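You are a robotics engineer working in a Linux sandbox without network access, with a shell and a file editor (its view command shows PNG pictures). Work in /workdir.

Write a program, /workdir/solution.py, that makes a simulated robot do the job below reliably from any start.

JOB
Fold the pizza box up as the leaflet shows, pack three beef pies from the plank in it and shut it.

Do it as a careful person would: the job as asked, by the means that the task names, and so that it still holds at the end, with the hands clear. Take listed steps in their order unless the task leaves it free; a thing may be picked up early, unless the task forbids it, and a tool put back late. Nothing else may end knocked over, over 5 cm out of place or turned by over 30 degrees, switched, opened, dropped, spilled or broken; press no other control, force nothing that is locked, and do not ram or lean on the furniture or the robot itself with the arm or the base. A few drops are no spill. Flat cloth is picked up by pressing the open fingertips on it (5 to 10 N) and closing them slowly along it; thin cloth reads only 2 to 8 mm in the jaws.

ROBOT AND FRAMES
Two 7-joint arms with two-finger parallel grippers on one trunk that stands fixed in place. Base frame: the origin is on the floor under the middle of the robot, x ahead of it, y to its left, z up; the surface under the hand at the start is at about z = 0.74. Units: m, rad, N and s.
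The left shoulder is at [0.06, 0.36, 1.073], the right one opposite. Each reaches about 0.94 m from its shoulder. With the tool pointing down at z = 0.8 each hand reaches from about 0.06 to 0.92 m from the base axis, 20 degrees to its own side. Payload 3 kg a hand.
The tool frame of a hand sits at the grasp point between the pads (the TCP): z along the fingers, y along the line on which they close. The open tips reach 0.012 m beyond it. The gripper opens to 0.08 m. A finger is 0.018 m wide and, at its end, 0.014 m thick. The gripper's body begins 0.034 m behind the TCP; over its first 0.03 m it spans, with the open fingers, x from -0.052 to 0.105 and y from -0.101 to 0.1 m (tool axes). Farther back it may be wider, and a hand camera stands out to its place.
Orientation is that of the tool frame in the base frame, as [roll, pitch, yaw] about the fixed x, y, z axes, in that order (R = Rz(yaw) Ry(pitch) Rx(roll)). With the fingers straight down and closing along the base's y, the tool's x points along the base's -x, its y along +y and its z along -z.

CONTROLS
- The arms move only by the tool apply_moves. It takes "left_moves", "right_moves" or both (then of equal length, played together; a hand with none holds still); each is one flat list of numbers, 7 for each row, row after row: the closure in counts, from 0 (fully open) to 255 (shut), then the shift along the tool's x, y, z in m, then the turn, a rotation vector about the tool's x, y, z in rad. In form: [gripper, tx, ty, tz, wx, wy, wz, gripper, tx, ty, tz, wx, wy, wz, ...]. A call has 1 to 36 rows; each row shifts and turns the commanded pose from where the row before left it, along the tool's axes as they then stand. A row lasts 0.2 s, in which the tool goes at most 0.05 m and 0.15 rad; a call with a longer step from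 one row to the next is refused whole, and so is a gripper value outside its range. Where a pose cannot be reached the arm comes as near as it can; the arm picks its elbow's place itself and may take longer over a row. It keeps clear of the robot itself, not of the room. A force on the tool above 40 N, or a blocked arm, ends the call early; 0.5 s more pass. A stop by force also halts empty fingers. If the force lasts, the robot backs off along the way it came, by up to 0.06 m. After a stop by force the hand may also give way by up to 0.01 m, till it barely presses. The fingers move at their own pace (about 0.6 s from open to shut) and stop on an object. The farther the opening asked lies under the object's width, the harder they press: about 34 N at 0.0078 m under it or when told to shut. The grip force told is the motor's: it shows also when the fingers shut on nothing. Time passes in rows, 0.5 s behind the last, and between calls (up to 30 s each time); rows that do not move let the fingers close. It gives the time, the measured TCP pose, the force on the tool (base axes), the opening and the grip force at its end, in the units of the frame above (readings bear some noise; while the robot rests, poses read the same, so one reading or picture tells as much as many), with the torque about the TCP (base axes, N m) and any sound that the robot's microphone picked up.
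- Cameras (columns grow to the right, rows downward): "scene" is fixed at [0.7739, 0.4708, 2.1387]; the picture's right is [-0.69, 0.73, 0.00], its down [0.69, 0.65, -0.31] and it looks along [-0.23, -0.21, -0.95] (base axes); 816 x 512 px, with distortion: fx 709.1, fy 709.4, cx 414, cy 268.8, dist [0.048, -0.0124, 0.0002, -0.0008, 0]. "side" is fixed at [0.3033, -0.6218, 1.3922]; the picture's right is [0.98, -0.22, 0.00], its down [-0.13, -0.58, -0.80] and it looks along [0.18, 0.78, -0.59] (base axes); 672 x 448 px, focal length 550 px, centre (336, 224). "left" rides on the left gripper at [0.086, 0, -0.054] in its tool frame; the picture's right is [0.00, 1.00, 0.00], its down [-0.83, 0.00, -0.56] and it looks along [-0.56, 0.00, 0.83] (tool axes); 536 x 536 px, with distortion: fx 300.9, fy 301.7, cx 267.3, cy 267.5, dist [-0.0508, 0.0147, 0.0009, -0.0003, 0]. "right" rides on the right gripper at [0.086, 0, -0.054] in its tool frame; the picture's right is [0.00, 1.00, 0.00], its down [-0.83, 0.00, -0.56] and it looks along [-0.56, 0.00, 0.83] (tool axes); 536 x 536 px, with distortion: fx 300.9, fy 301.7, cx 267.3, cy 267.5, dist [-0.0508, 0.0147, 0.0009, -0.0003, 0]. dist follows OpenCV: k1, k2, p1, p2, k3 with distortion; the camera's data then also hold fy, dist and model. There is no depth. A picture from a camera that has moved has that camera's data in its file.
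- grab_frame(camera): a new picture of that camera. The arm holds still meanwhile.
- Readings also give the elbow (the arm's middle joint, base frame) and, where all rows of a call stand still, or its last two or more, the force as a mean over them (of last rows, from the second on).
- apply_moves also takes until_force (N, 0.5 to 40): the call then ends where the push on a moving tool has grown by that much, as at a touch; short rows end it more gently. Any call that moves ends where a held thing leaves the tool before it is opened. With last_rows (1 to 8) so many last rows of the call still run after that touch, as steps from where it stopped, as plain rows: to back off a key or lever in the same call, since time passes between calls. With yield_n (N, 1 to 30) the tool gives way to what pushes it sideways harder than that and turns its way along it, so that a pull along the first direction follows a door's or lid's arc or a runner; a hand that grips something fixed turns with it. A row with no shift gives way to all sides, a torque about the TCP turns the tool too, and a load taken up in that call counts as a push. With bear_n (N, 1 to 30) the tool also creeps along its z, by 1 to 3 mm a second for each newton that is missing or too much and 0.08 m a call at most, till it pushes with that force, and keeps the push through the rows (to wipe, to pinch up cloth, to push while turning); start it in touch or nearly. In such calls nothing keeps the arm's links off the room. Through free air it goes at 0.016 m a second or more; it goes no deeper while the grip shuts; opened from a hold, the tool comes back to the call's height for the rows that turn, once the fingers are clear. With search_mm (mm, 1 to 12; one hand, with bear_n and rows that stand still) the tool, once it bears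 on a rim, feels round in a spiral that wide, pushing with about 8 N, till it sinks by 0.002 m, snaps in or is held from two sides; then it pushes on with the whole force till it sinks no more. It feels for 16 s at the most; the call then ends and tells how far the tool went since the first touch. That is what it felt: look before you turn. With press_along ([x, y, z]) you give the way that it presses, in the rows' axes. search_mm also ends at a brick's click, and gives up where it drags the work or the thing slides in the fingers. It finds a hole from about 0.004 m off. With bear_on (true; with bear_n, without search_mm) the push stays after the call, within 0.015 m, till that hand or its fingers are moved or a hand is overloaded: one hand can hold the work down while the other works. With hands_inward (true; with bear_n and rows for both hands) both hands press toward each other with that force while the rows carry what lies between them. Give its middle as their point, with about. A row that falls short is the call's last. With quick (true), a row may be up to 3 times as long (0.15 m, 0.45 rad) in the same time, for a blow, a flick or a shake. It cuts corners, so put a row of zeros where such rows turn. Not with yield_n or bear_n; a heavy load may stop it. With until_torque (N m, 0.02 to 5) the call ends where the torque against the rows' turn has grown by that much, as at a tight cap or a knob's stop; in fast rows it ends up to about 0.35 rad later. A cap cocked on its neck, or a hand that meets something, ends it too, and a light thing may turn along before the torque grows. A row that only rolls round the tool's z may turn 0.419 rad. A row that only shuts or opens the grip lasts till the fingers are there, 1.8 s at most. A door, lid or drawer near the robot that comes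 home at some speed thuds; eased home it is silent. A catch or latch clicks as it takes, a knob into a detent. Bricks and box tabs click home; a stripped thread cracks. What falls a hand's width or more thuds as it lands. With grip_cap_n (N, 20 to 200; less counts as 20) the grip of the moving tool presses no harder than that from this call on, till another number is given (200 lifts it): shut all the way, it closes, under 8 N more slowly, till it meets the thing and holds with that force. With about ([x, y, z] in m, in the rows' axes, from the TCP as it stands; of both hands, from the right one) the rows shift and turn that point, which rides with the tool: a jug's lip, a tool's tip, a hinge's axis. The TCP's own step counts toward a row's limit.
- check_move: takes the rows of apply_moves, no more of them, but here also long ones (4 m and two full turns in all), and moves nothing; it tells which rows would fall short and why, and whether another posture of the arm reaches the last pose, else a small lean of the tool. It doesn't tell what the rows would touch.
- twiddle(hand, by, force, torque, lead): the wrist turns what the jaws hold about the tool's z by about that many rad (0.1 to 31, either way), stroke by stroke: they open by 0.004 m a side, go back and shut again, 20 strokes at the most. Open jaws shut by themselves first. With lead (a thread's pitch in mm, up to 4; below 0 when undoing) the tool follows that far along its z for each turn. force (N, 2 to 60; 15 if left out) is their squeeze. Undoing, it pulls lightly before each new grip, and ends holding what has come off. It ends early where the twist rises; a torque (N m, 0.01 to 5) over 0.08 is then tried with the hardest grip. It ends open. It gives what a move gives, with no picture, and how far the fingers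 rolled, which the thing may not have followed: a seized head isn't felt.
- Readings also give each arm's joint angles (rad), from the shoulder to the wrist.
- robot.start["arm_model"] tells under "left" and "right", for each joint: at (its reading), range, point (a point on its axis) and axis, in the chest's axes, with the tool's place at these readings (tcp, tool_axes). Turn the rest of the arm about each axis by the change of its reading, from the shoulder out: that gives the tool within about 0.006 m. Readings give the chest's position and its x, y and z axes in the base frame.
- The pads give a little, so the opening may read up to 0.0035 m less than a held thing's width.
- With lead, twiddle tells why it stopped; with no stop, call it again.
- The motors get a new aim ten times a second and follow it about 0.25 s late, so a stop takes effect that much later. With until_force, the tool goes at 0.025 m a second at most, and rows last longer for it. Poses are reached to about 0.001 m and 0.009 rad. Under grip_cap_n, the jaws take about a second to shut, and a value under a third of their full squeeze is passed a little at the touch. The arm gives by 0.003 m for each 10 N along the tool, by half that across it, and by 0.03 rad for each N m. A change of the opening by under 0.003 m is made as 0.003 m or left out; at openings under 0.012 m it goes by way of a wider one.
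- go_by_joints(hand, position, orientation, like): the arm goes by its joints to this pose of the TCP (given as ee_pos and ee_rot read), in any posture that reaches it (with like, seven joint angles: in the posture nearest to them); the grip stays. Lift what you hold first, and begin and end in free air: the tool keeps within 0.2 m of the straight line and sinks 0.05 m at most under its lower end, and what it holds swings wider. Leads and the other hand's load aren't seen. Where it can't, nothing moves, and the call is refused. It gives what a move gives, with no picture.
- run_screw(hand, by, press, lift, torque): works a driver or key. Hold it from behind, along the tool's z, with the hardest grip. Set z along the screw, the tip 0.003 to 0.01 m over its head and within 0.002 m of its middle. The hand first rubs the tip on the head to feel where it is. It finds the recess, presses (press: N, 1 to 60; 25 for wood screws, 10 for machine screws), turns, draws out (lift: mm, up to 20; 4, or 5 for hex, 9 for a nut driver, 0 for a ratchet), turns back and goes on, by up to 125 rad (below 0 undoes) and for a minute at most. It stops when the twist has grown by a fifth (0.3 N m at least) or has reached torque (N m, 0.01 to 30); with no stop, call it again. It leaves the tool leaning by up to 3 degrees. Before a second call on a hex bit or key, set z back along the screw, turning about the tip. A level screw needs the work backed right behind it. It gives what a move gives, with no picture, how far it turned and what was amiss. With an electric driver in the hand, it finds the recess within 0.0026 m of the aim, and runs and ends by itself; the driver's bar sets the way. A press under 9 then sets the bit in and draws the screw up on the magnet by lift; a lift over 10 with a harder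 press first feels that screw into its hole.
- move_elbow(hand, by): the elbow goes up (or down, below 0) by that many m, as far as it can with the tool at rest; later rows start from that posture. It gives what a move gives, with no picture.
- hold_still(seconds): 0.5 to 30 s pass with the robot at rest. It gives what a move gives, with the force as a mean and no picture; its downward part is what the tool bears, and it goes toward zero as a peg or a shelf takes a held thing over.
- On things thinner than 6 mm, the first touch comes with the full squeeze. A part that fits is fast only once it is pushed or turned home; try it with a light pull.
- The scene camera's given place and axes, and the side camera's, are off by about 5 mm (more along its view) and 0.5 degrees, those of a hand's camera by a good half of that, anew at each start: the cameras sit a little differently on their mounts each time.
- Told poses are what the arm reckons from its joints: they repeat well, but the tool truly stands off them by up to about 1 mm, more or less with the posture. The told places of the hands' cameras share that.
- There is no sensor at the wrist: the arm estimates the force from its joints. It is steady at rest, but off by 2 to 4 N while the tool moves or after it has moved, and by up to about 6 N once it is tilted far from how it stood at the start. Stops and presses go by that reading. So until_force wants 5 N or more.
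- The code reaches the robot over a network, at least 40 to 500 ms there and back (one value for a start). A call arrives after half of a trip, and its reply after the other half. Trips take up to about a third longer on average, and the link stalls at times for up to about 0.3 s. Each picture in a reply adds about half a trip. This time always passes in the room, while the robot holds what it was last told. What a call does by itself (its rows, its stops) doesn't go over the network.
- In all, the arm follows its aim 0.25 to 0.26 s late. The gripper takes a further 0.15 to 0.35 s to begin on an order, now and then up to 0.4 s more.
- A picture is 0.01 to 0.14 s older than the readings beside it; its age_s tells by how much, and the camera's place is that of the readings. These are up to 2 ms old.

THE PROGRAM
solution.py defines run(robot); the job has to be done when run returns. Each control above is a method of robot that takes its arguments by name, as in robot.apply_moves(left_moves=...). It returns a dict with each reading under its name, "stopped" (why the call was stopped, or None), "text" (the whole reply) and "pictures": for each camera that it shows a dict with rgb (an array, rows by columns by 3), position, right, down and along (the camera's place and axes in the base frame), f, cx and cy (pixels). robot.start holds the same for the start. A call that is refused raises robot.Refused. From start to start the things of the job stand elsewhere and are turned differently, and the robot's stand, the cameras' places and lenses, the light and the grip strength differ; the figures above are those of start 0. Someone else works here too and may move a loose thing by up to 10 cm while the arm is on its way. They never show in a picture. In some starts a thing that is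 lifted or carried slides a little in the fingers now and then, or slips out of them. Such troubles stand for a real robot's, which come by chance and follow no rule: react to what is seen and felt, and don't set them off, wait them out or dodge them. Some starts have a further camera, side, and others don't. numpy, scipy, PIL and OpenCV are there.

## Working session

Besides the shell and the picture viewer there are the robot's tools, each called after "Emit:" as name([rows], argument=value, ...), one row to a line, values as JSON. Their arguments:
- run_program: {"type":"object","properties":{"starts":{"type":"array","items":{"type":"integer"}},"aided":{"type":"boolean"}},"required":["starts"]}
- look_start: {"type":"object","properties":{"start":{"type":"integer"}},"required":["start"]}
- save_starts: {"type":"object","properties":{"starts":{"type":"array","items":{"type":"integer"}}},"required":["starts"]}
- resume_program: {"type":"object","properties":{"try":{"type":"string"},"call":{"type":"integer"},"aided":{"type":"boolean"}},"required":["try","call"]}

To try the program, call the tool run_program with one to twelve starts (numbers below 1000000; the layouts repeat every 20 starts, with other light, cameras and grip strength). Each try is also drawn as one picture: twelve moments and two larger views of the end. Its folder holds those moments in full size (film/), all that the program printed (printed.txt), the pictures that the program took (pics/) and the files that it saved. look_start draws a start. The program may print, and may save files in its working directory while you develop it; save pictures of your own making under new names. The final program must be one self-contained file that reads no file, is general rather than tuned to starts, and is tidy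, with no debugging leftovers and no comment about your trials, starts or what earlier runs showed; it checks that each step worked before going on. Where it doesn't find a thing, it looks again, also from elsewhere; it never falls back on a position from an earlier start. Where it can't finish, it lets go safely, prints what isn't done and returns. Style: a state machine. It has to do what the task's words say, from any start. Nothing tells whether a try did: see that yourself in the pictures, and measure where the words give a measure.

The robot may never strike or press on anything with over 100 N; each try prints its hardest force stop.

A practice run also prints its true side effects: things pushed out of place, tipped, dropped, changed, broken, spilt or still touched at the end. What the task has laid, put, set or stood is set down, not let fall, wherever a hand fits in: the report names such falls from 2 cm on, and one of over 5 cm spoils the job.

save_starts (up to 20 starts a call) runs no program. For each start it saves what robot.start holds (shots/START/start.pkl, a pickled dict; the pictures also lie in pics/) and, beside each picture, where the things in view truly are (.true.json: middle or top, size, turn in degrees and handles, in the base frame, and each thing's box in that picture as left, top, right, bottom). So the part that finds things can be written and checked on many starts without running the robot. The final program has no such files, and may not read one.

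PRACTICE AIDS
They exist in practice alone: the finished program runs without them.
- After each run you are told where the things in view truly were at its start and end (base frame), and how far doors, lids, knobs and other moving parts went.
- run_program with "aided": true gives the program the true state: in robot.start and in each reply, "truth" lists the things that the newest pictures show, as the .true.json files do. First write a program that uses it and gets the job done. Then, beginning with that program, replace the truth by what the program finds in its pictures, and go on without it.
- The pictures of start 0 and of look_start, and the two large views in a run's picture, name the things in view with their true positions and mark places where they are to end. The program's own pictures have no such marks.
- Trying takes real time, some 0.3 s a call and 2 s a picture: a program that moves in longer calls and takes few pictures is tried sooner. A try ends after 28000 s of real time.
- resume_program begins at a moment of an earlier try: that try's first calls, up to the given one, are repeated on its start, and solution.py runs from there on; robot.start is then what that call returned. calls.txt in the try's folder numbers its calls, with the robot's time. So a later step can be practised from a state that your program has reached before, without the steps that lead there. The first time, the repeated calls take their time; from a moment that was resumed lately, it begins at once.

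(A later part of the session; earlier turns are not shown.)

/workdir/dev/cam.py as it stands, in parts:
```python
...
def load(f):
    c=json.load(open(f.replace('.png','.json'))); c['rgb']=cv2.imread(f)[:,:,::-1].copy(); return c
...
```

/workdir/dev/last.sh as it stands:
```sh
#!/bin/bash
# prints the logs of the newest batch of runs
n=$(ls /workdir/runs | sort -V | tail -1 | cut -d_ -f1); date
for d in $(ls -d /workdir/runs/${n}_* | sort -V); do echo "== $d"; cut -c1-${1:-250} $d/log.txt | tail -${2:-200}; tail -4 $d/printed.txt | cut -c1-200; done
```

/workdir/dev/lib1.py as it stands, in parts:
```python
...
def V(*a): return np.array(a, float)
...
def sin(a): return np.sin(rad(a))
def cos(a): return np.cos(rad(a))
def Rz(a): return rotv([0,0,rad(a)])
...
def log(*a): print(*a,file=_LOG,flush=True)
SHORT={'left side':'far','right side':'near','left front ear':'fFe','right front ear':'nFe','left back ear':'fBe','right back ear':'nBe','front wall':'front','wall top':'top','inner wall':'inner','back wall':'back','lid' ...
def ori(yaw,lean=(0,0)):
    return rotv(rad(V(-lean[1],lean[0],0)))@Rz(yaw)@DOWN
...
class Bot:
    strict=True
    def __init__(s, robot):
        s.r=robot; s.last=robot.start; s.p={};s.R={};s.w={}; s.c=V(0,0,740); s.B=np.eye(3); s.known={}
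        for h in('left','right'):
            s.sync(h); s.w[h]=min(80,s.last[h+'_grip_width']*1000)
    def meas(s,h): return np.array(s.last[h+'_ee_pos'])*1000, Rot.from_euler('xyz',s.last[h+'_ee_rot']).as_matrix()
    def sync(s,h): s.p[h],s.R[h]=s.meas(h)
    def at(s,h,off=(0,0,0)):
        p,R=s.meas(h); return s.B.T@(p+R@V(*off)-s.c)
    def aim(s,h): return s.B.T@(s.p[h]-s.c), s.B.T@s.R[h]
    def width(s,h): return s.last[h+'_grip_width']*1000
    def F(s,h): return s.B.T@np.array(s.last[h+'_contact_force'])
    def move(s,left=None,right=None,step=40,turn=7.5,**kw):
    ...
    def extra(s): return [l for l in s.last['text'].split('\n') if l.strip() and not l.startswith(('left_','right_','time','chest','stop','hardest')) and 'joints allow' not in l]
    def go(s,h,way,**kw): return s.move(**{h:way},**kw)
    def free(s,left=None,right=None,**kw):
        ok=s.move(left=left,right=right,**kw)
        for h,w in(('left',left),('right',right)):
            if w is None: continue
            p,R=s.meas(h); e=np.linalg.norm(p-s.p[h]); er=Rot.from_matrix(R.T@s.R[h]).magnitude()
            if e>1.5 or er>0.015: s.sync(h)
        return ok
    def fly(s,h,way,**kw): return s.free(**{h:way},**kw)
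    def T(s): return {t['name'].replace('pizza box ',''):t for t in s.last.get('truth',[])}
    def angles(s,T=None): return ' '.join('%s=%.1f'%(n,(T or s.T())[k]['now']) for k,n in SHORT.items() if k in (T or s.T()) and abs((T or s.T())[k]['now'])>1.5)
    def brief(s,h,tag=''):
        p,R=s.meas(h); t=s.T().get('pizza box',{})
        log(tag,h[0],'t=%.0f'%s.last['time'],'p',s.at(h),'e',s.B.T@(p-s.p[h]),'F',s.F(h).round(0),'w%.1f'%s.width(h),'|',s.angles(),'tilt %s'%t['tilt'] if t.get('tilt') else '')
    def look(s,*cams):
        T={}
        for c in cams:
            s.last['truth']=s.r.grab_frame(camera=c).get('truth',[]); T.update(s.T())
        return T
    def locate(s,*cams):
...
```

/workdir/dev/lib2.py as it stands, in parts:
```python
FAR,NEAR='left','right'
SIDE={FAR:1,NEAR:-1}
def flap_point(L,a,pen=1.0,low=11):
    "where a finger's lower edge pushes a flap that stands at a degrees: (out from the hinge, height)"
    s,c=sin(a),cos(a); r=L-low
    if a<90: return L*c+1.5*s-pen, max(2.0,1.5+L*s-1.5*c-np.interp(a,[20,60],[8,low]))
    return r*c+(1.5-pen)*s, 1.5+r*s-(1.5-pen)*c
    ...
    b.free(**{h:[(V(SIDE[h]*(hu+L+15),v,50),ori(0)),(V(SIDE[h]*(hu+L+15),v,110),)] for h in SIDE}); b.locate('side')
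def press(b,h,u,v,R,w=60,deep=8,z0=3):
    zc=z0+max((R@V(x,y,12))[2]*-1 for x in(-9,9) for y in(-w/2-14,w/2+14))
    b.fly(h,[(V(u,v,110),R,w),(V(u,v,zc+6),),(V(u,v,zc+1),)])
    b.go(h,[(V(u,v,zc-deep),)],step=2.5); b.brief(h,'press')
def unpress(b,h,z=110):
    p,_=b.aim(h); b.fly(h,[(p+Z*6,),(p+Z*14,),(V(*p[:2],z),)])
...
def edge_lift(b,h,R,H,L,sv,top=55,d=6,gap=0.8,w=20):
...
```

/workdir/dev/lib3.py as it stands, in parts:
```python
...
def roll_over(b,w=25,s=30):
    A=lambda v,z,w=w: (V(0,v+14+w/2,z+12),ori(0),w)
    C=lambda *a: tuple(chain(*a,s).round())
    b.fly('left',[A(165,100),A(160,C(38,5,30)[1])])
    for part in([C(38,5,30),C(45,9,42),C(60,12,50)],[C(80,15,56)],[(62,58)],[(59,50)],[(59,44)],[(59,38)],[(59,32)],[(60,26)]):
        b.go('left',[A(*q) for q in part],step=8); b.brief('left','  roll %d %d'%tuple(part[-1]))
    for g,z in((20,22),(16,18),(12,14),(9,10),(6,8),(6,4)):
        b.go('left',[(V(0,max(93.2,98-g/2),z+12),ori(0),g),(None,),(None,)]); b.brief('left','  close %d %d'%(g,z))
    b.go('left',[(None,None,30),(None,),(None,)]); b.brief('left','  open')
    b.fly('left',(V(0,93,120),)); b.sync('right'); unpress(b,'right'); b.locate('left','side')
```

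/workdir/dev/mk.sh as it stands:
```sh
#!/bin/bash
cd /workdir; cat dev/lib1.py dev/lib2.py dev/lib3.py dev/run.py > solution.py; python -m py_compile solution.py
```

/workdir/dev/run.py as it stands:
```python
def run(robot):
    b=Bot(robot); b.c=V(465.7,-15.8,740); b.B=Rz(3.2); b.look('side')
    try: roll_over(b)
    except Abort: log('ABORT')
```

```bash
cd /workdir; dev/last.sh 200
```

```text
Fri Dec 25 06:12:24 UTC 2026
== /workdir/runs/036_start13
  roll 108 76 l t=166 p [ -0.1 134.7  88.6] e [-0.1  0.2  0.6] F [-3.  0.  2.] w24.7 | far=87.3 near=88.6 fFe=90.7 nFe=90.7 fBe=93.9 nBe=93.1 front=63.9 top=9.3 inner=43.1 
  roll 79 71 l t=167 p [  0.2 105.3  84.4] e [ 0.2 -0.2  1.4] F [-1. -2.  1.] w25.0 | far=87.3 near=88.7 fFe=90.7 nFe=90.7 fBe=93.9 nBe=93.1 front=83.4 top=12.5 inner=50.6 
  roll 62 58 l t=168 p [ 0.3 89.2 71.3] e [0.3 0.7 1.3] F [-2.  1.  2.] w24.5 | far=87.4 near=88.7 fFe=91.2 nFe=91.2 fBe=93.9 nBe=93.0 front=90.6 top=20.9 inner=64.5 
  roll 59 50 l t=169 p [ 0.6 85.8 64.8] e [0.6 0.3 2.8] F [-1. -1.  7.] w24.7 | far=87.4 near=88.7 fFe=91.3 nFe=91.7 fBe=93.9 nBe=93.1 front=90.6 top=34.4 inner=66.2 
  roll 59 44 l t=170 p [ 0.3 84.7 59.3] e [ 0.3 -0.8  3.3] F [-1. -2.  6.] w25.0 | far=87.4 near=88.7 fFe=91.3 nFe=91.7 fBe=93.9 nBe=93.1 front=90.6 top=47.3 inner=66.4 
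  roll 59 38 l t=171 p [ 0.7 84.5 53.6] e [ 0.7 -1.   3.6] F [-1. -2.  5.] w25.4 | far=87.4 near=88.7 fFe=91.7 nFe=91.8 fBe=93.9 nBe=93.1 front=90.6 top=59.1 inner=66.3 
  roll 59 32 l t=172 p [ 0.4 84.8 46.4] e [ 0.4 -0.7  2.4] F [-2. -3.  4.] w25.7 | far=87.7 near=88.8 fFe=91.7 nFe=90.9 fBe=93.9 nBe=93.1 front=89.9 top=71.2 inner=66.2 
  roll 60 26 l t=172 p [ 0.6 85.1 41. ] e [ 0.6 -1.4  3. ] F [-2. -4.  4.] w25.4 | far=88.1 near=88.8 fFe=91.3 nFe=90.8 fBe=93.9 nBe=93.1 front=89.3 top=78.0 inner=66.8 
  close 20 22 l t=174 p [ 0.2 90.5 36.4] e [ 0.2 -2.7  2.4] F [-1. -5.  3.] w20.2 | far=88.4 near=88.9 fFe=89.5 nFe=89.5 fBe=93.9 nBe=93.1 front=88.5 top=81.1 inner=82.2 
  close 16 18 l t=175 p [ 0.7 90.  32.6] e [ 0.7 -3.2  2.6] F [-2. -6.  5.] w17.0 | far=88.4 near=88.9 fFe=89.6 nFe=89.5 fBe=93.8 nBe=93.0 front=88.7 top=80.9 inner=85.6 
  close 12 14 l t=176 p [ 0.6 90.1 31.3] e [ 0.6 -3.1  5.3] F [-4. -5. 10.] w15.8 | far=88.3 near=88.9 fFe=89.7 nFe=89.5 fBe=93.8 nBe=93.0 front=88.8 top=77.9 inner=90.3 
  close 9 10 l t=178 p [ 1.3 91.3 28.5] e [ 1.3 -2.2  6.5] F [-4. -3. 16.] w12.7 | far=88.2 near=88.9 fFe=89.8 nFe=89.8 fBe=93.8 nBe=93.1 front=89.4 top=71.1 inner=102.5 
  STOP stopped in row 3 (right hand): the force on the tool passed its limit at 40 N (the reading
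  at l t=179 p [ 1.1 93.2 26.8] e [ 1.1 -1.8  6.8] F [-3. -2.  0.] w9.1 | far=88.8 near=89.1 fFe=89.6 nFe=89.6 fBe=93.3 nBe=93.2 front=89.9 top=72.9 inner=107.3 
ABORT
```

```bash
cd /workdir; python - <<'E'
s=open('dev/lib3.py').read()
a=s.index("    for g,z in((20,22)")
s=s[:a]+'''    close_roll(b)
def close_roll(b):
    b.sync('right'); unpress(b,'right'); b.brief('left','  unheld')
    for g,z in((20,22),(16,18),(12,14),(9,10),(5,10),(5,6),(5,3),(5,0)):
        b.go('left',[(V(0,min(93.2,98-g/2),z+12),ori(0),g),(None,),(None,)]); b.brief('left','  close %d %d'%(g,z))
    b.go('left',[(V(0,93,19),None,30),(None,),(None,)]); b.brief('left','  open')
    b.fly('left',(V(0,93,120),)); b.locate('left','side')
'''
open('dev/lib3.py','w').write(s)
E
sed -i 's/try: roll_over(b)/try: close_roll(b)/' dev/run.py; dev/mk.sh; tail -8 runs/036_start13/calls.txt | tr '\n' ';'
```

```text
99 170.8 s apply_moves;100 171.6 s apply_moves;101 172.4 s apply_moves;102 173.7 s apply_moves;103 174.9 s apply_moves;104 176.1 s apply_moves;105 177.9 s apply_moves;106 178.9 s apply_moves;
```

Emit:
resume_program(try="036_start13", call=101, aided=true)

```text
start 13: the program ran to its end; ended at 188 s after 14 calls; force stops 0; side effects: none; picture: runs/037_start13/film.png
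truly, at the start (base frame, m): pizza box middle [0.462, -0.012, 0.741], turned -177.0 degrees; beef pie middle [0.536, 0.318, 0.766], turned -100.0 degrees; pizza box inside top [0.462, -0.014, 0.743], turned -177.0 degrees; beef pie middle [0.344, 0.354, 0.766], turned -20.0 degrees; beef pie middle [0.438, 0.324, 0.766], turned -60.0 degrees; plank middle [0.439, 0.33, 0.746], turned 80.0 degrees; pizza box right side middle [0.347, -0.018, 0.741], turned to 0.0 degrees (shut 90.0, open 0.0); pizza box back wall middle [0.468, -0.133, 0.741], turned to -0.0 degrees (shut 90.0, open 0.0); pizza box right back ear middle [0.353, -0.138, 0.741], turned to 0.0 degrees (shut 90.0, open 0.0); pizza box front wall middle [0.456, 0.108, 0.741], turned to -0.0 degrees (shut 90.0, open 0.0); pizza box right front ear middle [0.341, 0.104, 0.741], turned to -0.0 degrees (shut 90.0, open 0.0); pizza box left side middle [0.578, -0.007, 0.741], turned to 0.0 degrees (shut 90.0, open 0.0); pizza box wall top middle [0.455, 0.136, 0.741], turned to -0.0 degrees (shut 90.0, open 0.0); pizza box left back ear middle [0.584, -0.127, 0.741], turned to 0.0 degrees (shut 90.0, open 0.0); pizza box inner wall middle [0.453, 0.162, 0.741], turned to 0.0 degrees (shut 90.0, open 0.0); pizza box lid middle [0.474, -0.248, 0.741], turned to 0.0 degrees (shut 90.0, open 0.0)
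truly, at the end (base frame, m): pizza box middle [0.464, -0.016, 0.742], turned -177.0 degrees; beef pie middle [0.536, 0.318, 0.766], turned -100.0 degrees; pizza box inside top [0.464, -0.017, 0.743], turned -177.0 degrees; beef pie middle [0.344, 0.354, 0.766], turned -20.0 degrees; beef pie middle [0.438, 0.324, 0.766], turned -60.0 degrees; pizza box wall top middle [0.459, 0.078, 0.79], turned to 81.2 degrees (shut 90.0, open 0.0); pizza box inner wall middle [0.459, 0.074, 0.767], turned to 97.9 degrees (shut 90.0, open 0.0); pizza box front wall middle [0.459, 0.081, 0.766], turned to 89.5 degrees (shut 90.0, open 0.0); pizza box left back ear middle [0.534, -0.105, 0.766], turned to 90.4 degrees (shut 90.0, open 0.0); pizza box right back ear middle [0.405, -0.112, 0.766], turned to 90.1 degrees (shut 90.0, open 0.0); pizza box back wall middle [0.471, -0.136, 0.742], turned to -0.1 degrees (shut 90.0, open 0.0); pizza box left front ear middle [0.521, 0.081, 0.766], turned to 89.6 degrees (shut 90.0, open 0.0); pizza box right front ear middle [0.396, 0.074, 0.766], turned to 89.6 degrees (shut 90.0, open 0.0); pizza box left side middle [0.556, -0.01, 0.766], turned to 88.8 degrees (shut 90.0, open 0.0); pizza box right side middle [0.372, -0.021, 0.766], turned to 88.8 degrees (shut 90.0, open 0.0); pizza box lid middle [0.478, -0.252, 0.741], turned to 0.1 degrees (shut 90.0, open 0.0)
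truly, parts that move: pizza box right side turns from 90 (shut) to 0 (open) degrees: 0 at the start, 0 to 88.8 on the way, 88.8 at the end; pizza box back wall turns from 90 (shut) to 0 (open) degrees: -0 at the start, -0.2 to 0.2 on the way, -0.1 at the end; pizza box right back ear turns from 90 (shut) to 0 (open) degrees: 0 at the start, 0 to 93.1 on the way, 90.1 at the end; pizza box front wall turns from 90 (shut) to 0 (open) degrees: -0 at the start, -0 to 90.6 on the way, 89.5 at the end; pizza box right front ear turns from 90 (shut) to 0 (open) degrees: -0 at the start, -0 to 91.8 on the way, 89.6 at the end; pizza box left side turns from 90 (shut) to 0 (open) degrees: 0 at the start, 0 to 88.8 on the way, 88.8 at the end; pizza box wall top turns from 90 (shut) to 0 (open) degrees: -0 at the start, -0 to 82.3 on the way, 81.2 at the end; pizza box left back ear turns from 90 (shut) to 0 (open) degrees: 0 at the start, 0 to 93.9 on the way, 90.4 at the end
```

```bash
cd /workdir; dev/last.sh 200
```

```text
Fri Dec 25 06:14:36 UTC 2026
== /workdir/runs/037_start13
  unheld l t=174 p [ 0.7 85.4 40.4] e [ 0.   0.2 -0.6] F [-2. -3.  3.] w25.7 | far=88.2 near=88.2 fFe=91.2 nFe=90.9 fBe=91.1 nBe=90.8 front=89.3 top=78.4 inner=66.9 
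  close 20 22 l t=176 p [-0.4 88.6 32.1] e [-0.4  0.6 -1.9] F [-3. -3.  3.] w21.1 | far=88.5 near=88.5 fFe=89.5 nFe=89.5 fBe=90.8 nBe=90.5 front=88.3 top=81.3 inner=79.2 
  close 16 18 l t=177 p [-0.  90.6 29.5] e [-0.   0.6 -0.5] F [-3. -3.  4.] w18.2 | far=88.6 near=88.6 fFe=89.6 nFe=89.6 fBe=90.8 nBe=90.4 front=88.7 top=82.3 inner=83.4 
  close 12 14 l t=179 p [-0.1 90.7 29.4] e [-0.1 -1.3  3.4] F [-4. -5. 14.] w16.3 | far=88.4 near=88.4 fFe=90.5 nFe=90.5 fBe=90.7 nBe=90.4 front=89.6 top=76.9 inner=91.0 
  close 9 10 l t=180 p [ 0.2 92.  27. ] e [ 0.2 -1.2  5. ] F [-5. -2. 18.] w13.4 | far=88.2 near=88.2 fFe=90.5 nFe=90.5 fBe=90.6 nBe=90.3 front=89.9 top=70.8 inner=102.0 
  close 5 10 l t=182 p [ 0.4 92.4 25.8] e [ 0.4 -0.8  3.8] F [-5. -2. 16.] w9.4 | far=88.6 near=88.6 fFe=89.6 nFe=89.6 fBe=90.5 nBe=90.2 front=89.9 top=75.4 inner=104.9 
  close 5 6 l t=183 p [ 0.1 92.2 21.4] e [ 0.1 -1.   3.4] F [-2. -4. 14.] w9.4 | far=88.7 near=88.7 fFe=89.6 nFe=89.6 fBe=90.4 nBe=90.1 front=89.7 top=78.6 inner=101.8 
  close 5 3 l t=184 p [ 0.2 92.2 19.6] e [ 0.2 -1.   4.6] F [-4. -3. 17.] w9.4 | far=88.7 near=88.7 fFe=89.6 nFe=89.6 fBe=90.4 nBe=90.1 front=89.6 top=79.5 inner=100.9 
  NOTE heard: click, click
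  close 5 0 l t=186 p [ 0.1 92.2 17.7] e [ 0.1 -1.   5.7] F [-6. -2. 23.] w9.4 | far=88.8 near=88.8 fFe=89.6 nFe=89.6 fBe=90.4 nBe=90.1 front=89.6 top=81.1 inner=99.4 
  open l t=187 p [-0.5 94.  17.6] e [-0.5  1.  -1.4] F [-4. -3.  4.] w30.2 | far=88.8 near=88.8 fFe=89.6 nFe=89.6 fBe=90.4 nBe=90.1 front=89.5 top=81.2 inner=97.9 
box [464.4 -15.6] 3.4 far=88.8 near=88.8 fFe=89.6 nFe=89.6 fBe=90.4 nBe=90.1 front=89.5 top=81.2 inner=97.9
```

```bash
cd /workdir; tail -8 runs/037_start13/calls.txt | tr '\n' ';'
cat > dev/lib4.py <<'E'
def slide(b,dv):
    p,R=b.aim('left'); b.go('left',[(V(0,92.2,19),),(V(0,92.2+dv,19),)],step=15); b.brief('left','slid')
    b.go('left',[(None,None,30),(None,),(None,),(None,)]); b.fly('left',(V(0,92+dv,130),)); b.locate('left','side')
def wings(b,v=-240,hu=87.1,L=38,P=24,top=95,gap=0.8,w=40,lean=6):
    R={h:ori(0,(-lean*SIDE[h],0)) for h in SIDE}; bias={h:V(0,0,0) for h in SIDE}
    off={h:V(9*SIDE[h],0,12) for h in SIDE}
    T=lambda h,x,z,R=R: V(SIDE[h]*(hu+x),v,z)-R[h]@off[h]
    both=lambda f,**kw: b.move(**{h:[(T(h,x,z)-bias[h],R[h],w) for x,z in f(h)] for h in SIDE},**kw)
    def show(tag):
        log(tag,'t=%.0f'%b.last['time'],*['%s x%.1f z%.1f F%s'%(h[0],SIDE[h]*b.at(h,off[h])[0]-hu-L,b.at(h,off[h])[2],b.F(h).round(0)) for h in SIDE],b.angles())
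    b.free(**{h:[(T(h,L+8,120)+V(0,SIDE[h]*60,0),R[h],w),(T(h,L+8,70),),(T(h,L+5,6),),(T(h,L+5,3),)] for h in SIDE})
    both(lambda h:[(L+5,2.5),(L+5,2.5)])
    for h in SIDE: bias[h]=b.at(h)-T(h,L+5,2.5)
    both(lambda h:[(L+4,gap),(L+4,gap)]); show('down')
    both(lambda h:[(L+1,gap),(L-1,gap),(L-3,gap+0.2-0.5*SIDE[h]),(L-4,gap+1.5-SIDE[h]),(L-5,gap+3-SIDE[h])]); show('lifted')
    e={h:b.at(h)-T(h,L-5,gap+3-SIDE[h]) for h in SIDE}
    def path(h,steps):
        out=[]
        for a,k in steps:
            g=k*P/12; dx=SIDE[h]*e[h][0]; L1=L-5+dx
            out.append(((L1-g*dx)*cos(a),gap+(L1-g*dx)*sin(a)-g*e[h][2]))
        return out
    both(lambda h:path(h,((6,.75),(8,.9),(11,1),(11,1),(14,1),(14,1)))); show('13')
    both(lambda h:path(h,((18,1),(22,.95),(22,.95)))); show('21')
    both(lambda h:path(h,((27,.85),(33,.75),(40,.65)))); show('40')
    R0={h:ori(0) for h in SIDE}
    for part in(((48,6,22),(56,5,23),(64,4,24)),((72,3,25),(80,2.5,25),(88,2,25),(top,2,25))):
        b.move(**{h:[(T(h,(L if a<90 else 24)*cos(a)+1.5-pen,z,R0)-bias[h],R0[h]) for a,pen,z in part] for h in SIDE}); show(str(part[-1][0]))
    b.free(**{h:[(T(h,x,z,R0),) for x,z in((10,25),(20,25),(L+5,25),(L+10,110))] for h in SIDE}); show('rest')
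def flap(b,top=168):
    b.free(left=(V(0,-100,130),ori(-90)),right=[(V(-150,-330,130),ori(30)),(V(0,-380,120),ori(90))])
    press(b,'left',0,-190,ori(-90,(0,10)),w=80,deep=9)
    T=edge_lift(b,'right',ori(90,(0,4)),328,37.5,-1,top=45,d=6); b.locate('side')
    R=ori(90); T=lambda x,z: V(0,-328-x,z)-R@V(-9,0,12); L=37.5
    a0=b.known['flap']; x,z=flap_point(L,a0)
    b.fly('right',[(T(x+6,z),R)])
    for part in np.array_split(np.linspace(a0,top,18),4):
        b.go('right',[(T(*flap_point(L,a,np.interp(a,[a0,a0+14,90],[1,3,3]))),) for a in part]); b.brief('right','  flap %.0f'%part[-1])
    b.last=b.r.hold_still(seconds=6)
    b.fly('right',[(T(*flap_point(L,a,-3)),) for a in np.arange(top,70,-15)]+[(T(20,20),)]); b.brief('right','  rest')
    unpress(b,'left')
def raise_lid(b,r=226):
    b.fly('left',(V(0,20,120),ori(-90),80)); b.locate('side')
    press(b,'left',0,20,ori(-90,(0,8)),w=80,deep=7,z0=3)
    R=ori(90); T=lambda x,z: V(0,-96.5-x,z)-R@V(-9,0,12)
    b.fly('right',[(T(240,20),R,20),(T(238,3),)])
    b.go('right',[(T(236,1),),(T(232,1),),(T(229,1),),(T(229,3),)]); b.brief('right','  preload')
    for part in np.array_split(np.linspace(2,92,31),7):
        b.go('right',[(T(r*cos(a),r*sin(a)-np.interp(a,[0,30,80],[0,2,20])),) for a in part]); b.brief('right','  lid %.0f'%part[-1])
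    b.last=b.r.hold_still(seconds=4)
    b.fly('right',[(T((r+8)*cos(a),(r+8)*sin(a)-20),) for a in np.arange(85,40,-8)]); b.brief('right','  rest')
    unpress(b,'left'); b.locate('side')
E
sed -i 's#dev/lib3.py dev/run.py#dev/lib3.py dev/lib4.py dev/run.py#' dev/mk.sh
cat > dev/run.py <<'E'
def run(robot):
    b=Bot(robot); b.c=V(465.7,-15.8,740); b.B=Rz(3.2); b.look('side'); b.w['left']=5
    try: slide(b,140); wings(b); b.locate('side'); flap(b); raise_lid(b)
    except Abort: log('ABORT')
E
dev/mk.sh
```

```text
108 182.1 s apply_moves;109 183.3 s apply_moves;110 184.5 s apply_moves;111 185.6 s apply_moves;112 186.8 s apply_moves;113 187.9 s apply_moves;114 188.0 s grab_frame;115 188.1 s grab_frame;
```

Emit:
resume_program(try="037_start13", call=111, aided=true)

```text
start 13: the program ran to its end; ended at 247 s after 38 calls; force stops 0; side effects: none; picture: runs/038_start13/film.png
truly, at the start (base frame, m): pizza box middle [0.462, -0.012, 0.741], turned -177.0 degrees; beef pie middle [0.536, 0.318, 0.766], turned -100.0 degrees; pizza box inside top [0.462, -0.014, 0.743], turned -177.0 degrees; beef pie middle [0.344, 0.354, 0.766], turned -20.0 degrees; beef pie middle [0.438, 0.324, 0.766], turned -60.0 degrees; plank middle [0.439, 0.33, 0.746], turned 80.0 degrees; pizza box right side middle [0.347, -0.018, 0.741], turned to 0.0 degrees (shut 90.0, open 0.0); pizza box back wall middle [0.468, -0.133, 0.741], turned to -0.0 degrees (shut 90.0, open 0.0); pizza box right back ear middle [0.353, -0.138, 0.741], turned to 0.0 degrees (shut 90.0, open 0.0); pizza box front wall middle [0.456, 0.108, 0.741], turned to -0.0 degrees (shut 90.0, open 0.0); pizza box right front ear middle [0.341, 0.104, 0.741], turned to -0.0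 degrees (shut 90.0, open 0.0); pizza box left side middle [0.578, -0.007, 0.741], turned to 0.0 degrees (shut 90.0, open 0.0); pizza box wall top middle [0.455, 0.136, 0.741], turned to -0.0 degrees (shut 90.0, open 0.0); pizza box left back ear middle [0.584, -0.127, 0.741], turned to 0.0 degrees (shut 90.0, open 0.0); pizza box inner wall middle [0.453, 0.162, 0.741], turned to 0.0 degrees (shut 90.0, open 0.0); pizza box lid middle [0.474, -0.248, 0.741], turned to 0.0 degrees (shut 90.0, open 0.0)
truly, at the end (base frame, m): pizza box middle [0.522, 0.127, 0.742], turned -177.0 degrees; beef pie middle [0.536, 0.318, 0.766], turned -100.0 degrees; pizza box inside top [0.523, 0.125, 0.743], turned -177.0 degrees; beef pie middle [0.344, 0.354, 0.766], turned -20.0 degrees; beef pie middle [0.438, 0.324, 0.766], turned -60.0 degrees; pizza box lid flap middle [0.539, -0.196, 0.761], turned to 101.6 degrees (shut 90.0, open 0.0); pizza box wall top middle [0.518, 0.22, 0.79], turned to 81.0 degrees (shut 90.0, open 0.0); pizza box inner wall middle [0.518, 0.216, 0.767], turned to 98.1 degrees (shut 90.0, open 0.0); pizza box front wall middle [0.517, 0.224, 0.766], turned to 89.5 degrees (shut 90.0, open 0.0); pizza box lid middle [0.535, -0.109, 0.741], turned to 0.0 degrees (shut 90.0, open 0.0); pizza box right side middle [0.431, 0.122, 0.766], turned to 88.7 degrees (shut 90.0, open 0.0); pizza box left side middle [0.614, 0.132, 0.766], turned to 88.7 degrees (shut 90.0, open 0.0); pizza box right front ear middle [0.455, 0.217, 0.766], turned to 89.6 degrees (shut 90.0, open 0.0); pizza box left lid wing middle [0.628, -0.108, 0.759], turned to 71.9 degrees (shut 90.0, open 0.0); pizza box right back ear middle [0.462, 0.03, 0.766], turned to 90.0 degrees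 (shut 90.0, open 0.0); pizza box left back ear middle [0.592, 0.037, 0.766], turned to 90.4 degrees (shut 90.0, open 0.0)
truly, parts that move: pizza box right side turns from 90 (shut) to 0 (open) degrees: 0 at the start, 0 to 88.8 on the way, 88.7 at the end; pizza box back wall turns from 90 (shut) to 0 (open) degrees: -0 at the start, -0.3 to 0.2 on the way, -0 at the end; pizza box right back ear turns from 90 (shut) to 0 (open) degrees: 0 at the start, 0 to 93.1 on the way, 90 at the end; pizza box front wall turns from 90 (shut) to 0 (open) degrees: -0 at the start, -0 to 89.9 on the way, 89.5 at the end; pizza box right front ear turns from 90 (shut) to 0 (open) degrees: -0 at the start, -0 to 90.9 on the way, 89.6 at the end; pizza box left side turns from 90 (shut) to 0 (open) degrees: 0 at the start, 0 to 88.8 on the way, 88.7 at the end; pizza box wall top turns from 90 (shut) to 0 (open) degrees: -0 at the start, -0 to 82.3 on the way, 81 at the end; pizza box left back ear turns from 90 (shut) to 0 (open) degrees: 0 at the start, 0 to 93.9 on the way, 90.4 at the end
```

```bash
cd /workdir; dev/last.sh 230 | sed 's/far=.*inner=[0-9.]*//'
```

```text
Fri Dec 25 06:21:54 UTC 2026
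== /workdir/runs/038_start13
slid l t=188 p [  0.  231.9  17.6] e [ 0.  -0.3 -1.4] F [-2. -8. 13.] w9.4 |  
box [455.9 122.9] 3.2 
down t=198 l x3.9 z0.7 F[-2. -2. -1.] r x3.3 z0.4 F[-2. -1.  1.] far=88.8 near=88.8 nFe=89.6 fBe=90.4 nBe=90.1
lifted t=200 l x1.5 z4.2 F[11. -3. -2.] r x0.6 z2.4 F[-14.   0.  -1.] far=88.8 near=88.8 nFe=89.6 fBe=90.4 nBe=90.1
13 t=201 l x1.0 z7.2 F[25. -4. -2.] r x-0.0 z8.0 F[-27.   2.  -1.] far=88.8 near=88.8 nFe=89.6 fBe=90.4 nBe=90.0 fW=9.5 nW=10.6
21 t=202 l x0.7 z11.0 F[25. -5. -2.] r x-0.6 z11.3 F[-27.   1.  -2.] far=88.8 near=88.8 nFe=89.6 fBe=90.4 nBe=90.0 fW=12.5 nW=12.8
40 t=204 l x-4.0 z25.1 F[19. -1.  6.] r x-3.6 z20.9 F[-24.   0.  -1.] far=88.8 near=88.8 nFe=89.6 fBe=90.4 nBe=90.0 fW=39.9 nW=15.4
64 t=205 l x-14.3 z37.0 F[16.  1. 20.] r x-14.2 z25.1 F[-27.  -4.  12.] far=88.8 near=88.8 nFe=89.6 fBe=90.4 nBe=90.0 fW=63.9 nW=37.3
95 t=206 l x-41.3 z28.0 F[-4. -3.  7.] r x-40.6 z24.8 F[-2.  1. -1.] far=88.8 near=88.8 nFe=89.6 fBe=90.4 nBe=90.0 fW=140.2 nW=14.5
rest t=208 l x10.7 z110.0 F[-2. -3.  0.] r x9.8 z110.4 F[-0. -0. -0.] far=88.8 near=88.8 fBe=90.4 nBe=90.0 top=81.0 fW=71.9 nW=14.5
box [521.3 126.4] 3.0 far=88.8 near=88.8 fBe=90.4 nBe=90.0 top=81.0 fW=71.9 nW=14.5
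press l t=217 p [   0.3 -189.9   16.3] e [0.3 0.1 8.9] F [-7.  3. 18.] w79.9 |  fW=71.9 nW=14.5 
  down r t=220 p [  -0.3 -377.9   13.9] e [-0.3  0.3  0.9] F [-1. -1.  2.] w20.2 |  fW=71.9 nW=14.5 
  preload r t=221 p [   0.1 -374.5   15.1] e [ 0.1 -6.2 -0.4] F [  1. -15.  -1.] w20.2 |  fW=71.9 nW=14.5 flap=2.9 
  top r t=224 p [   0.5 -365.8   38.6] e [ 0.5 -6.8  3.3] F [ -2. -17.   7.] w19.9 |  fW=71.9 nW=14.5 flap=38.8 
  rest r t=226 p [   0.9 -382.    27.3] e [0.9 0.2 0.1] F [-1.  1.  0.] w20.2 |  fW=71.9 nW=14.5 flap=14.8 
box [522.6 127.1] 3.0  fW=71.9 nW=14.5 flap=14.8
  flap 51 r t=229 p [   0.2 -363.    34.7] e [ 0.2 -4.1  3.4] F [ -4. -14.   6.] w20.2 |  fW=71.9 nW=14.5 flap=49.3 
  flap 96 r t=231 p [   0.2 -333.9   40.2] e [ 0.2 -1.1  0.5] F [-0. -5.  0.] w19.9 |  fW=71.9 nW=14.5 flap=98.4 
  flap 132 r t=232 p [   0.5 -318.6   33.4] e [ 0.5 -0.5  1.2] F [-1. -4.  3.] w20.2 |  fW=71.9 nW=14.5 flap=135.1 
  flap 168 r t=233 p [   0.4 -310.4   19.5] e [0.4 0.4 2. ] F [-1. -2.  4.] w20.2 |  fW=71.9 nW=14.5 flap=170.9 
  rest r t=242 p [   0.1 -356.    31.4] e [ 0.1  1.  -0.6] F [-0. -0.  1.] w20.2 |  fW=71.9 nW=14.5 flap=101.6 
  NOTE the left forearm leant on something, up to 28 N
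box [522.3 126.9] 3.1  fW=71.9 nW=14.5 flap=101.6
  STOP stopped in row 2 (left hand): the arm was blocked (forearm on something outside); the comm the left forearm leant on something, up to 41 N
  at l t=247 p [ -1.8  16.2 119.4] e [ -1.8  -3.8 102.3] F [-1. -3. -1.] w79.9 |  fW=71.9 flap=101.6 
ABORT
```

View /workdir/runs/038_start13/film.png

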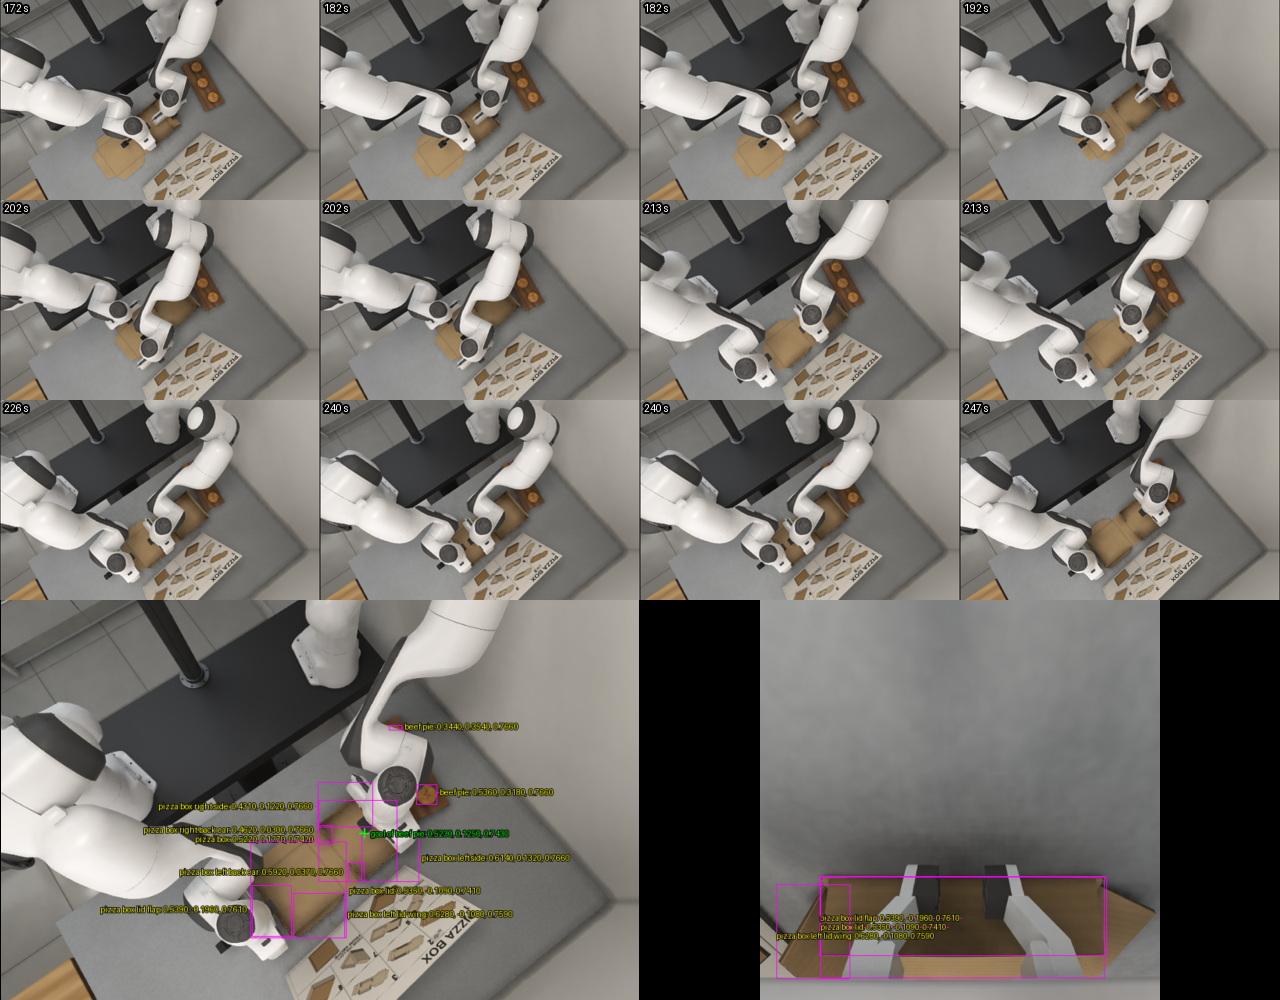

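```bash
cd /workdir; python - <<'E'
import pickle,numpy as np
s=pickle.load(open('shots/13/start.pkl','rb'))
m=s['arm_model']
for h in('left','right'):
    print(h,[k for k in m[h]] if isinstance(m[h],dict) else type(m[h]))
    print(m[h])
print([k for k in s])
E
```

```text
left ['at', 'range', 'point', 'axis', 'slides', 'tcp', 'tool_axes']
{'at': [-0.23562, -0.46164, 0.03875, 2.68467, 0.02094, 0.91979, -0.21555], 'range': [[-2.86234, 2.86234], [-1.72788, 1.72788], [-2.86234, 2.86234], [0.10472, 3.03687], [-2.86234, 2.86234], [-0.57596, 3.12414], [-3.64774, 2.07694]], 'point': [[0.06, 0.36, 0.0], [0.06, 0.36, 0.0], [-0.0768, 0.3271, 0.2829], [-0.0043, 0.3413, 0.3196], [0.3431, 0.415, 0.152], [0.3431, 0.415, 0.152], [0.429, 0.4337, 0.0449]], 'axis': [[0.0, 0.0, -1.0], [-0.2335, 0.9724, 0.0], [0.433, 0.104, -0.8954], [-0.1997, 0.9797, 0.0172], [-0.7764, -0.1689, 0.6072], [-0.2121, 0.9772, 0.0006], [0.0016, -0.0002, 1.0]], 'slides': [False, False, False, False, False, False, False], 'tcp': [0.4288, 0.4337, -0.0551], 'tool_axes': [[-1.0, 0.0017, 0.0016], [0.0017, 1.0, 0.0002], [-0.0016, 0.0002, -1.0]]}
right ['at', 'range', 'point', 'axis', 'slides', 'tcp', 'tool_axes']
{'at': [0.63774, -0.19094, 0.10385, 2.35009, 0.02251, 0.98279, 0.72623], 'range': [[-2.86234, 2.86234], [-1.72788, 1.72788], [-2.86234, 2.86234], [0.10472, 3.03687], [-2.86234, 2.86234], [-0.57596, 3.12414], [-3.64774, 2.07694]], 'point': [[0.06, -0.36, 0.0], [0.06, -0.36, 0.0], [0.0118, -0.3957, 0.3103], [0.0715, -0.3409, 0.3258], [0.3431, -0.0969, 0.181], [0.3431, -0.0969, 0.181], [0.4088, -0.0385, 0.0739]], 'axis': [[0.0, 0.0, 1.0], [-0.5954, 0.8034, 0.0], [-0.1525, -0.113, 0.9818], [-0.674, 0.7385, -0.0197], [0.6214, 0.5523, -0.5557], [-0.6648, 0.747, -0.001], [-0.0002, -0.0015, -1.0]], 'slides': [False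, False, False, False, False, False, False], 'tcp': [0.4088, -0.0387, -0.0261], 'tool_axes': [[-1.0, -0.0009, 0.0002], [-0.0009, 1.0, -0.0015], [-0.0002, -0.0015, -1.0]]}
['stopped', 'text', 'time', 'left_ee_pos', 'left_ee_rot', 'left_contact_force', 'left_ft_torque', 'left_grip_width', 'left_gripper_force', 'left_joint angles', 'left_elbow', 'right_ee_pos', 'right_ee_rot', 'right_contact_force', 'right_ft_torque', 'right_grip_width', 'right_gripper_force', 'right_joint angles', 'right_elbow', 'chest position', 'chest axes', 'pictures', 'arm_model']
```

```bash
cd /workdir; python - <<'E'
s=open('dev/lib1.py').read()
s=s.replace("    def brief(s,h,tag=''):","""    def swivel(s,h):
        S=V(60,360 if h=='left' else -360,1073); d=(s.meas(h)[0]-S)[:2]; d/=np.linalg.norm(d); e=np.array(s.last[h+'_elbow'])*1000-S
        return d[0]*e[1]-d[1]*e[0]
    def elbows(s): return 'elb %.0f %.0f'%(s.swivel('left'),s.swivel('right'))
    def raise_elbow(s,h):
        a=s.swivel(h); T=s.last.get('truth'); s.last=s.r.move_elbow(hand=h,by=0.3); log('  elbow',h,'%.0f -> %.0f'%(a,s.swivel(h)),*s.extra()); s.sync(h)
    def brief(s,h,tag=''):""").replace("'w%.1f'%s.width(h),'|'","'w%.1f'%s.width(h),s.elbows(),'|'")
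s=s.replace("for k,n in SHORT.items() if k in (T or s.T()) and abs((T or s.T())[k]['now'])>1.5)","for k,n in SHORT.items() if k in (T or s.T()) and abs((T or s.T())[k]['now'])>1.5 and n not in s.quiet)").replace("    strict=True","    strict=True; quiet=()")
open('dev/lib1.py','w').write(s)
s=open('dev/lib4.py').read()
a=s.index('def wings'); b=s.index('def raise_lid')
s=s[:a]+'''def lift_edge(b,h,H,o,yaw,L,top=48,d=6,gap=0.8,w=20,lean=4):
    o=V(*o,0); H=V(*H,0); R=ori(yaw,-lean*o[:2]); off=V(9*np.sign((R.T@o)[0]),0,12)
    T=lambda x,z: H+o*x+Z*z-R@off+o*(-18*cos(lean))*0-o*0
    off=V(-9*np.sign((R.T@o)[0]),0,12)
    b.fly(h,[(T(L+6,80),R,w),(T(L+5,6),),(T(L+5,3),)]); b.go(h,[(T(L+5,2.5),)]*2); bias=b.at(h)-T(L+5,2.5)
    go=lambda way: b.go(h,[(T(x,z)-bias,) for x,z in way])
    go([(L+4,gap)]*2); b.brief(h,'  down')
    go([(L+1,gap),(L-1,gap),(L-3,gap),(L-d+1,gap+0.5),(L-d,gap+2.5)]); b.brief(h,'  preload')
    go([((L-d)*cos(a),gap+(L-d)*sin(a)) for a in np.linspace(7,top,9)]); b.brief(h,'  top')
    go([(L*cos(top),L*sin(top)),(L*cos(top-15)+3,L*sin(top-15)),(L+6,12),(L+6,12)]); b.brief(h,'  rest')
def bend(b,h,H,o,yaw,L,a0,top,wait,lean=0,parts=3):
    o=V(*o,0); H=V(*H,0); R=ori(yaw,lean*o[:2]); off=V(-9*np.sign((R.T@o)[0]),0,12)
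    T=lambda x,z: H+o*x+Z*z-R@off
    x,z=flap_point(L,a0)
    b.fly(h,[(T(L+6,z+1),R),(T(x+3,z),)])
    for part in np.array_split(np.linspace(a0,top,int((top-a0)/8)+1),parts):
        b.go(h,[(T(*flap_point(L,a,np.interp(a,[a0,a0+14,90],[1,3,3]))),) for a in part]); b.brief(h,'  bend %.0f'%part[-1])
    if wait: b.last=b.r.hold_still(seconds=wait)
    rest=0.6*top-4
    way=[T(*flap_point(L,a,-3)) for a in np.arange(top,rest-25,-15)]; p=way[-1]+4*o
    b.fly(h,[(q,) for q in way]+[(p,),(V(*p[:2],70),)]); b.brief(h,'  rest')
def wings(b,v=-240):
    b.free(**{h:[(V(SIDE[h]*120,v+SIDE[h]*100,120),ori(0)),(V(SIDE[h]*120,v,90),)] for h in SIDE})
    for h,k in((FAR,NEAR),(NEAR,FAR)):
        s=SIDE[h]; b.fly(h,(V(s*140,v,90),ori(0)))
        press(b,k,-s*70,v,ori(0,(-s*4,0)),w=80,deep=9,z=70)
        lift_edge(b,h,(s*87.1,v),(s,0),0,38); bend(b,h,(s*87.1,v),(s,0),0,38,18,96,0,lean=4)
        unpress(b,k,70)
def flap(b,top=168):
    b.fly('right',[(V(-150,-330,130),ori(30))]); b.raise_elbow('left')
    b.free(left=(V(0,-150,130),ori(-90)),right=(V(0,-380,120),ori(90))); b.locate('side')
    press(b,'left',0,-180,ori(-90,(0,6)),w=80,deep=9)
    lift_edge(b,'right',(0,-328),(0,-1),90,37.5); bend(b,'right',(0,-328),(0,-1),90,37.5,18,top,6,lean=6)
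    unpress(b,'left'); b.raise_elbow('left'); b.raise_elbow('right')
'''+s[b:]
s=s.replace("; off=V(9*np.sign((R.T@o)[0]),0,12)\n    T=lambda x,z: H+o*x+Z*z-R@off+o*(-18*cos(lean))*0-o*0\n    off=V(-9*np.sign((R.T@o)[0]),0,12)","; off=V(-9*np.sign((R.T@o)[0]),0,12)\n    T=lambda x,z: H+o*x+Z*z-R@off")
open('dev/lib4.py','w').write(s)
s=open('dev/lib2.py').read()
s=s.replace("deep=8,z0=3):","deep=8,z0=3,z=110):").replace("b.fly(h,[(V(u,v,110),R,w),(V(u,v,zc+6),)","b.fly(h,[(V(u,v,z),R,w),(V(u,v,zc+6),)")
open('dev/lib2.py','w').write(s)
E
cat > dev/run.py <<'E'
def run(robot):
    b=Bot(robot); b.quiet='far near fFe nFe fBe nBe front top inner'.split(); b.locate('side')
    try: wings(b); flap(b); raise_lid(b)
    except Abort: log('ABORT')
E
dev/mk.sh; sed -n 110,118p runs/038_start13/calls.txt | tr '\n' ';'
```

```text
110 184.5 s apply_moves;111 185.6 s apply_moves;112 185.7 s grab_frame;113 188.4 s apply_moves;114 190.6 s apply_moves;115 191.8 s apply_moves;116 191.8 s grab_frame;117 191.9 s grab_frame;118 196.1 s apply_moves;
```

Emit:
resume_program(try="038_start13", call=115, aided=true)

```text
start 13: the program ran to its end; ended at 301 s after 70 calls; force stops 0; side effects: none; picture: runs/039_start13/film.png
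truly, at the start (base frame, m): pizza box middle [0.462, -0.012, 0.741], turned -177.0 degrees; beef pie middle [0.536, 0.318, 0.766], turned -100.0 degrees; pizza box inside top [0.462, -0.014, 0.743], turned -177.0 degrees; beef pie middle [0.344, 0.354, 0.766], turned -20.0 degrees; beef pie middle [0.438, 0.324, 0.766], turned -60.0 degrees; plank middle [0.439, 0.33, 0.746], turned 80.0 degrees; pizza box right side middle [0.347, -0.018, 0.741], turned to 0.0 degrees (shut 90.0, open 0.0); pizza box back wall middle [0.468, -0.133, 0.741], turned to -0.0 degrees (shut 90.0, open 0.0); pizza box right back ear middle [0.353, -0.138, 0.741], turned to 0.0 degrees (shut 90.0, open 0.0); pizza box front wall middle [0.456, 0.108, 0.741], turned to -0.0 degrees (shut 90.0, open 0.0); pizza box right front ear middle [0.341, 0.104, 0.741], turned to -0.0 degrees (shut 90.0, open 0.0); pizza box left side middle [0.578, -0.007, 0.741], turned to 0.0 degrees (shut 90.0, open 0.0); pizza box wall top middle [0.455, 0.136, 0.741], turned to -0.0 degrees (shut 90.0, open 0.0); pizza box left back ear middle [0.584, -0.127, 0.741], turned to 0.0 degrees (shut 90.0, open 0.0); pizza box inner wall middle [0.453, 0.162, 0.741], turned to 0.0 degrees (shut 90.0, open 0.0); pizza box lid middle [0.474, -0.248, 0.741], turned to 0.0 degrees (shut 90.0, open 0.0)
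truly, at the end (base frame, m): pizza box middle [0.457, 0.124, 0.742], turned -176.0 degrees; beef pie middle [0.536, 0.318, 0.766], turned -100.0 degrees; pizza box inside top [0.457, 0.122, 0.743], turned -176.0 degrees; beef pie middle [0.344, 0.354, 0.766], turned -20.0 degrees; beef pie middle [0.438, 0.324, 0.766], turned -60.0 degrees; pizza box wall top middle [0.45, 0.217, 0.79], turned to 81.0 degrees (shut 90.0, open 0.0); pizza box inner wall middle [0.45, 0.213, 0.767], turned to 98.1 degrees (shut 90.0, open 0.0); pizza box lid flap middle [0.479, -0.193, 0.795], turned to 100.2 degrees (shut 90.0, open 0.0); pizza box front wall middle [0.45, 0.22, 0.766], turned to 89.5 degrees (shut 90.0, open 0.0); pizza box right side middle [0.365, 0.117, 0.766], turned to 88.8 degrees (shut 90.0, open 0.0); pizza box left side middle [0.548, 0.13, 0.766], turned to 88.7 degrees (shut 90.0, open 0.0); pizza box right front ear middle [0.387, 0.212, 0.766], turned to 89.6 degrees (shut 90.0, open 0.0); pizza box left front ear middle [0.513, 0.221, 0.766], turned to 89.8 degrees (shut 90.0, open 0.0); pizza box lid middle [0.473, -0.11, 0.759], turned to 11.0 degrees (shut 90.0, open 0.0); pizza box right back ear middle [0.398, 0.026, 0.766], turned to 90.0 degrees (shut 90.0, open 0.0); pizza box left back ear middle [0.528, 0.035, 0.766], turned to 90.3 degrees (shut 90.0, open 0.0)
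truly, parts that move: pizza box right side turns from 90 (shut) to 0 (open) degrees: 0 at the start, 0 to 88.8 on the way, 88.8 at the end; pizza box back wall turns from 90 (shut) to 0 (open) degrees: -0 at the start, -0.3 to -0 on the way, 0 at the end; pizza box right back ear turns from 90 (shut) to 0 (open) degrees: 0 at the start, 0 to 90.1 on the way, 90 at the end; pizza box front wall turns from 90 (shut) to 0 (open) degrees: -0 at the start, -0 to 89.6 on the way, 89.5 at the end; pizza box right front ear turns from 90 (shut) to 0 (open) degrees: -0 at the start, -0 to 89.6 on the way, 89.6 at the end; pizza box left side turns from 90 (shut) to 0 (open) degrees: 0 at the start, 0 to 88.8 on the way, 88.7 at the end; pizza box wall top turns from 90 (shut) to 0 (open) degrees: -0 at the start, -0 to 81.1 on the way, 81 at the end; pizza box left back ear turns from 90 (shut) to 0 (open) degrees: 0 at the start, 0 to 90.4 on the way, 90.3 at the end
```

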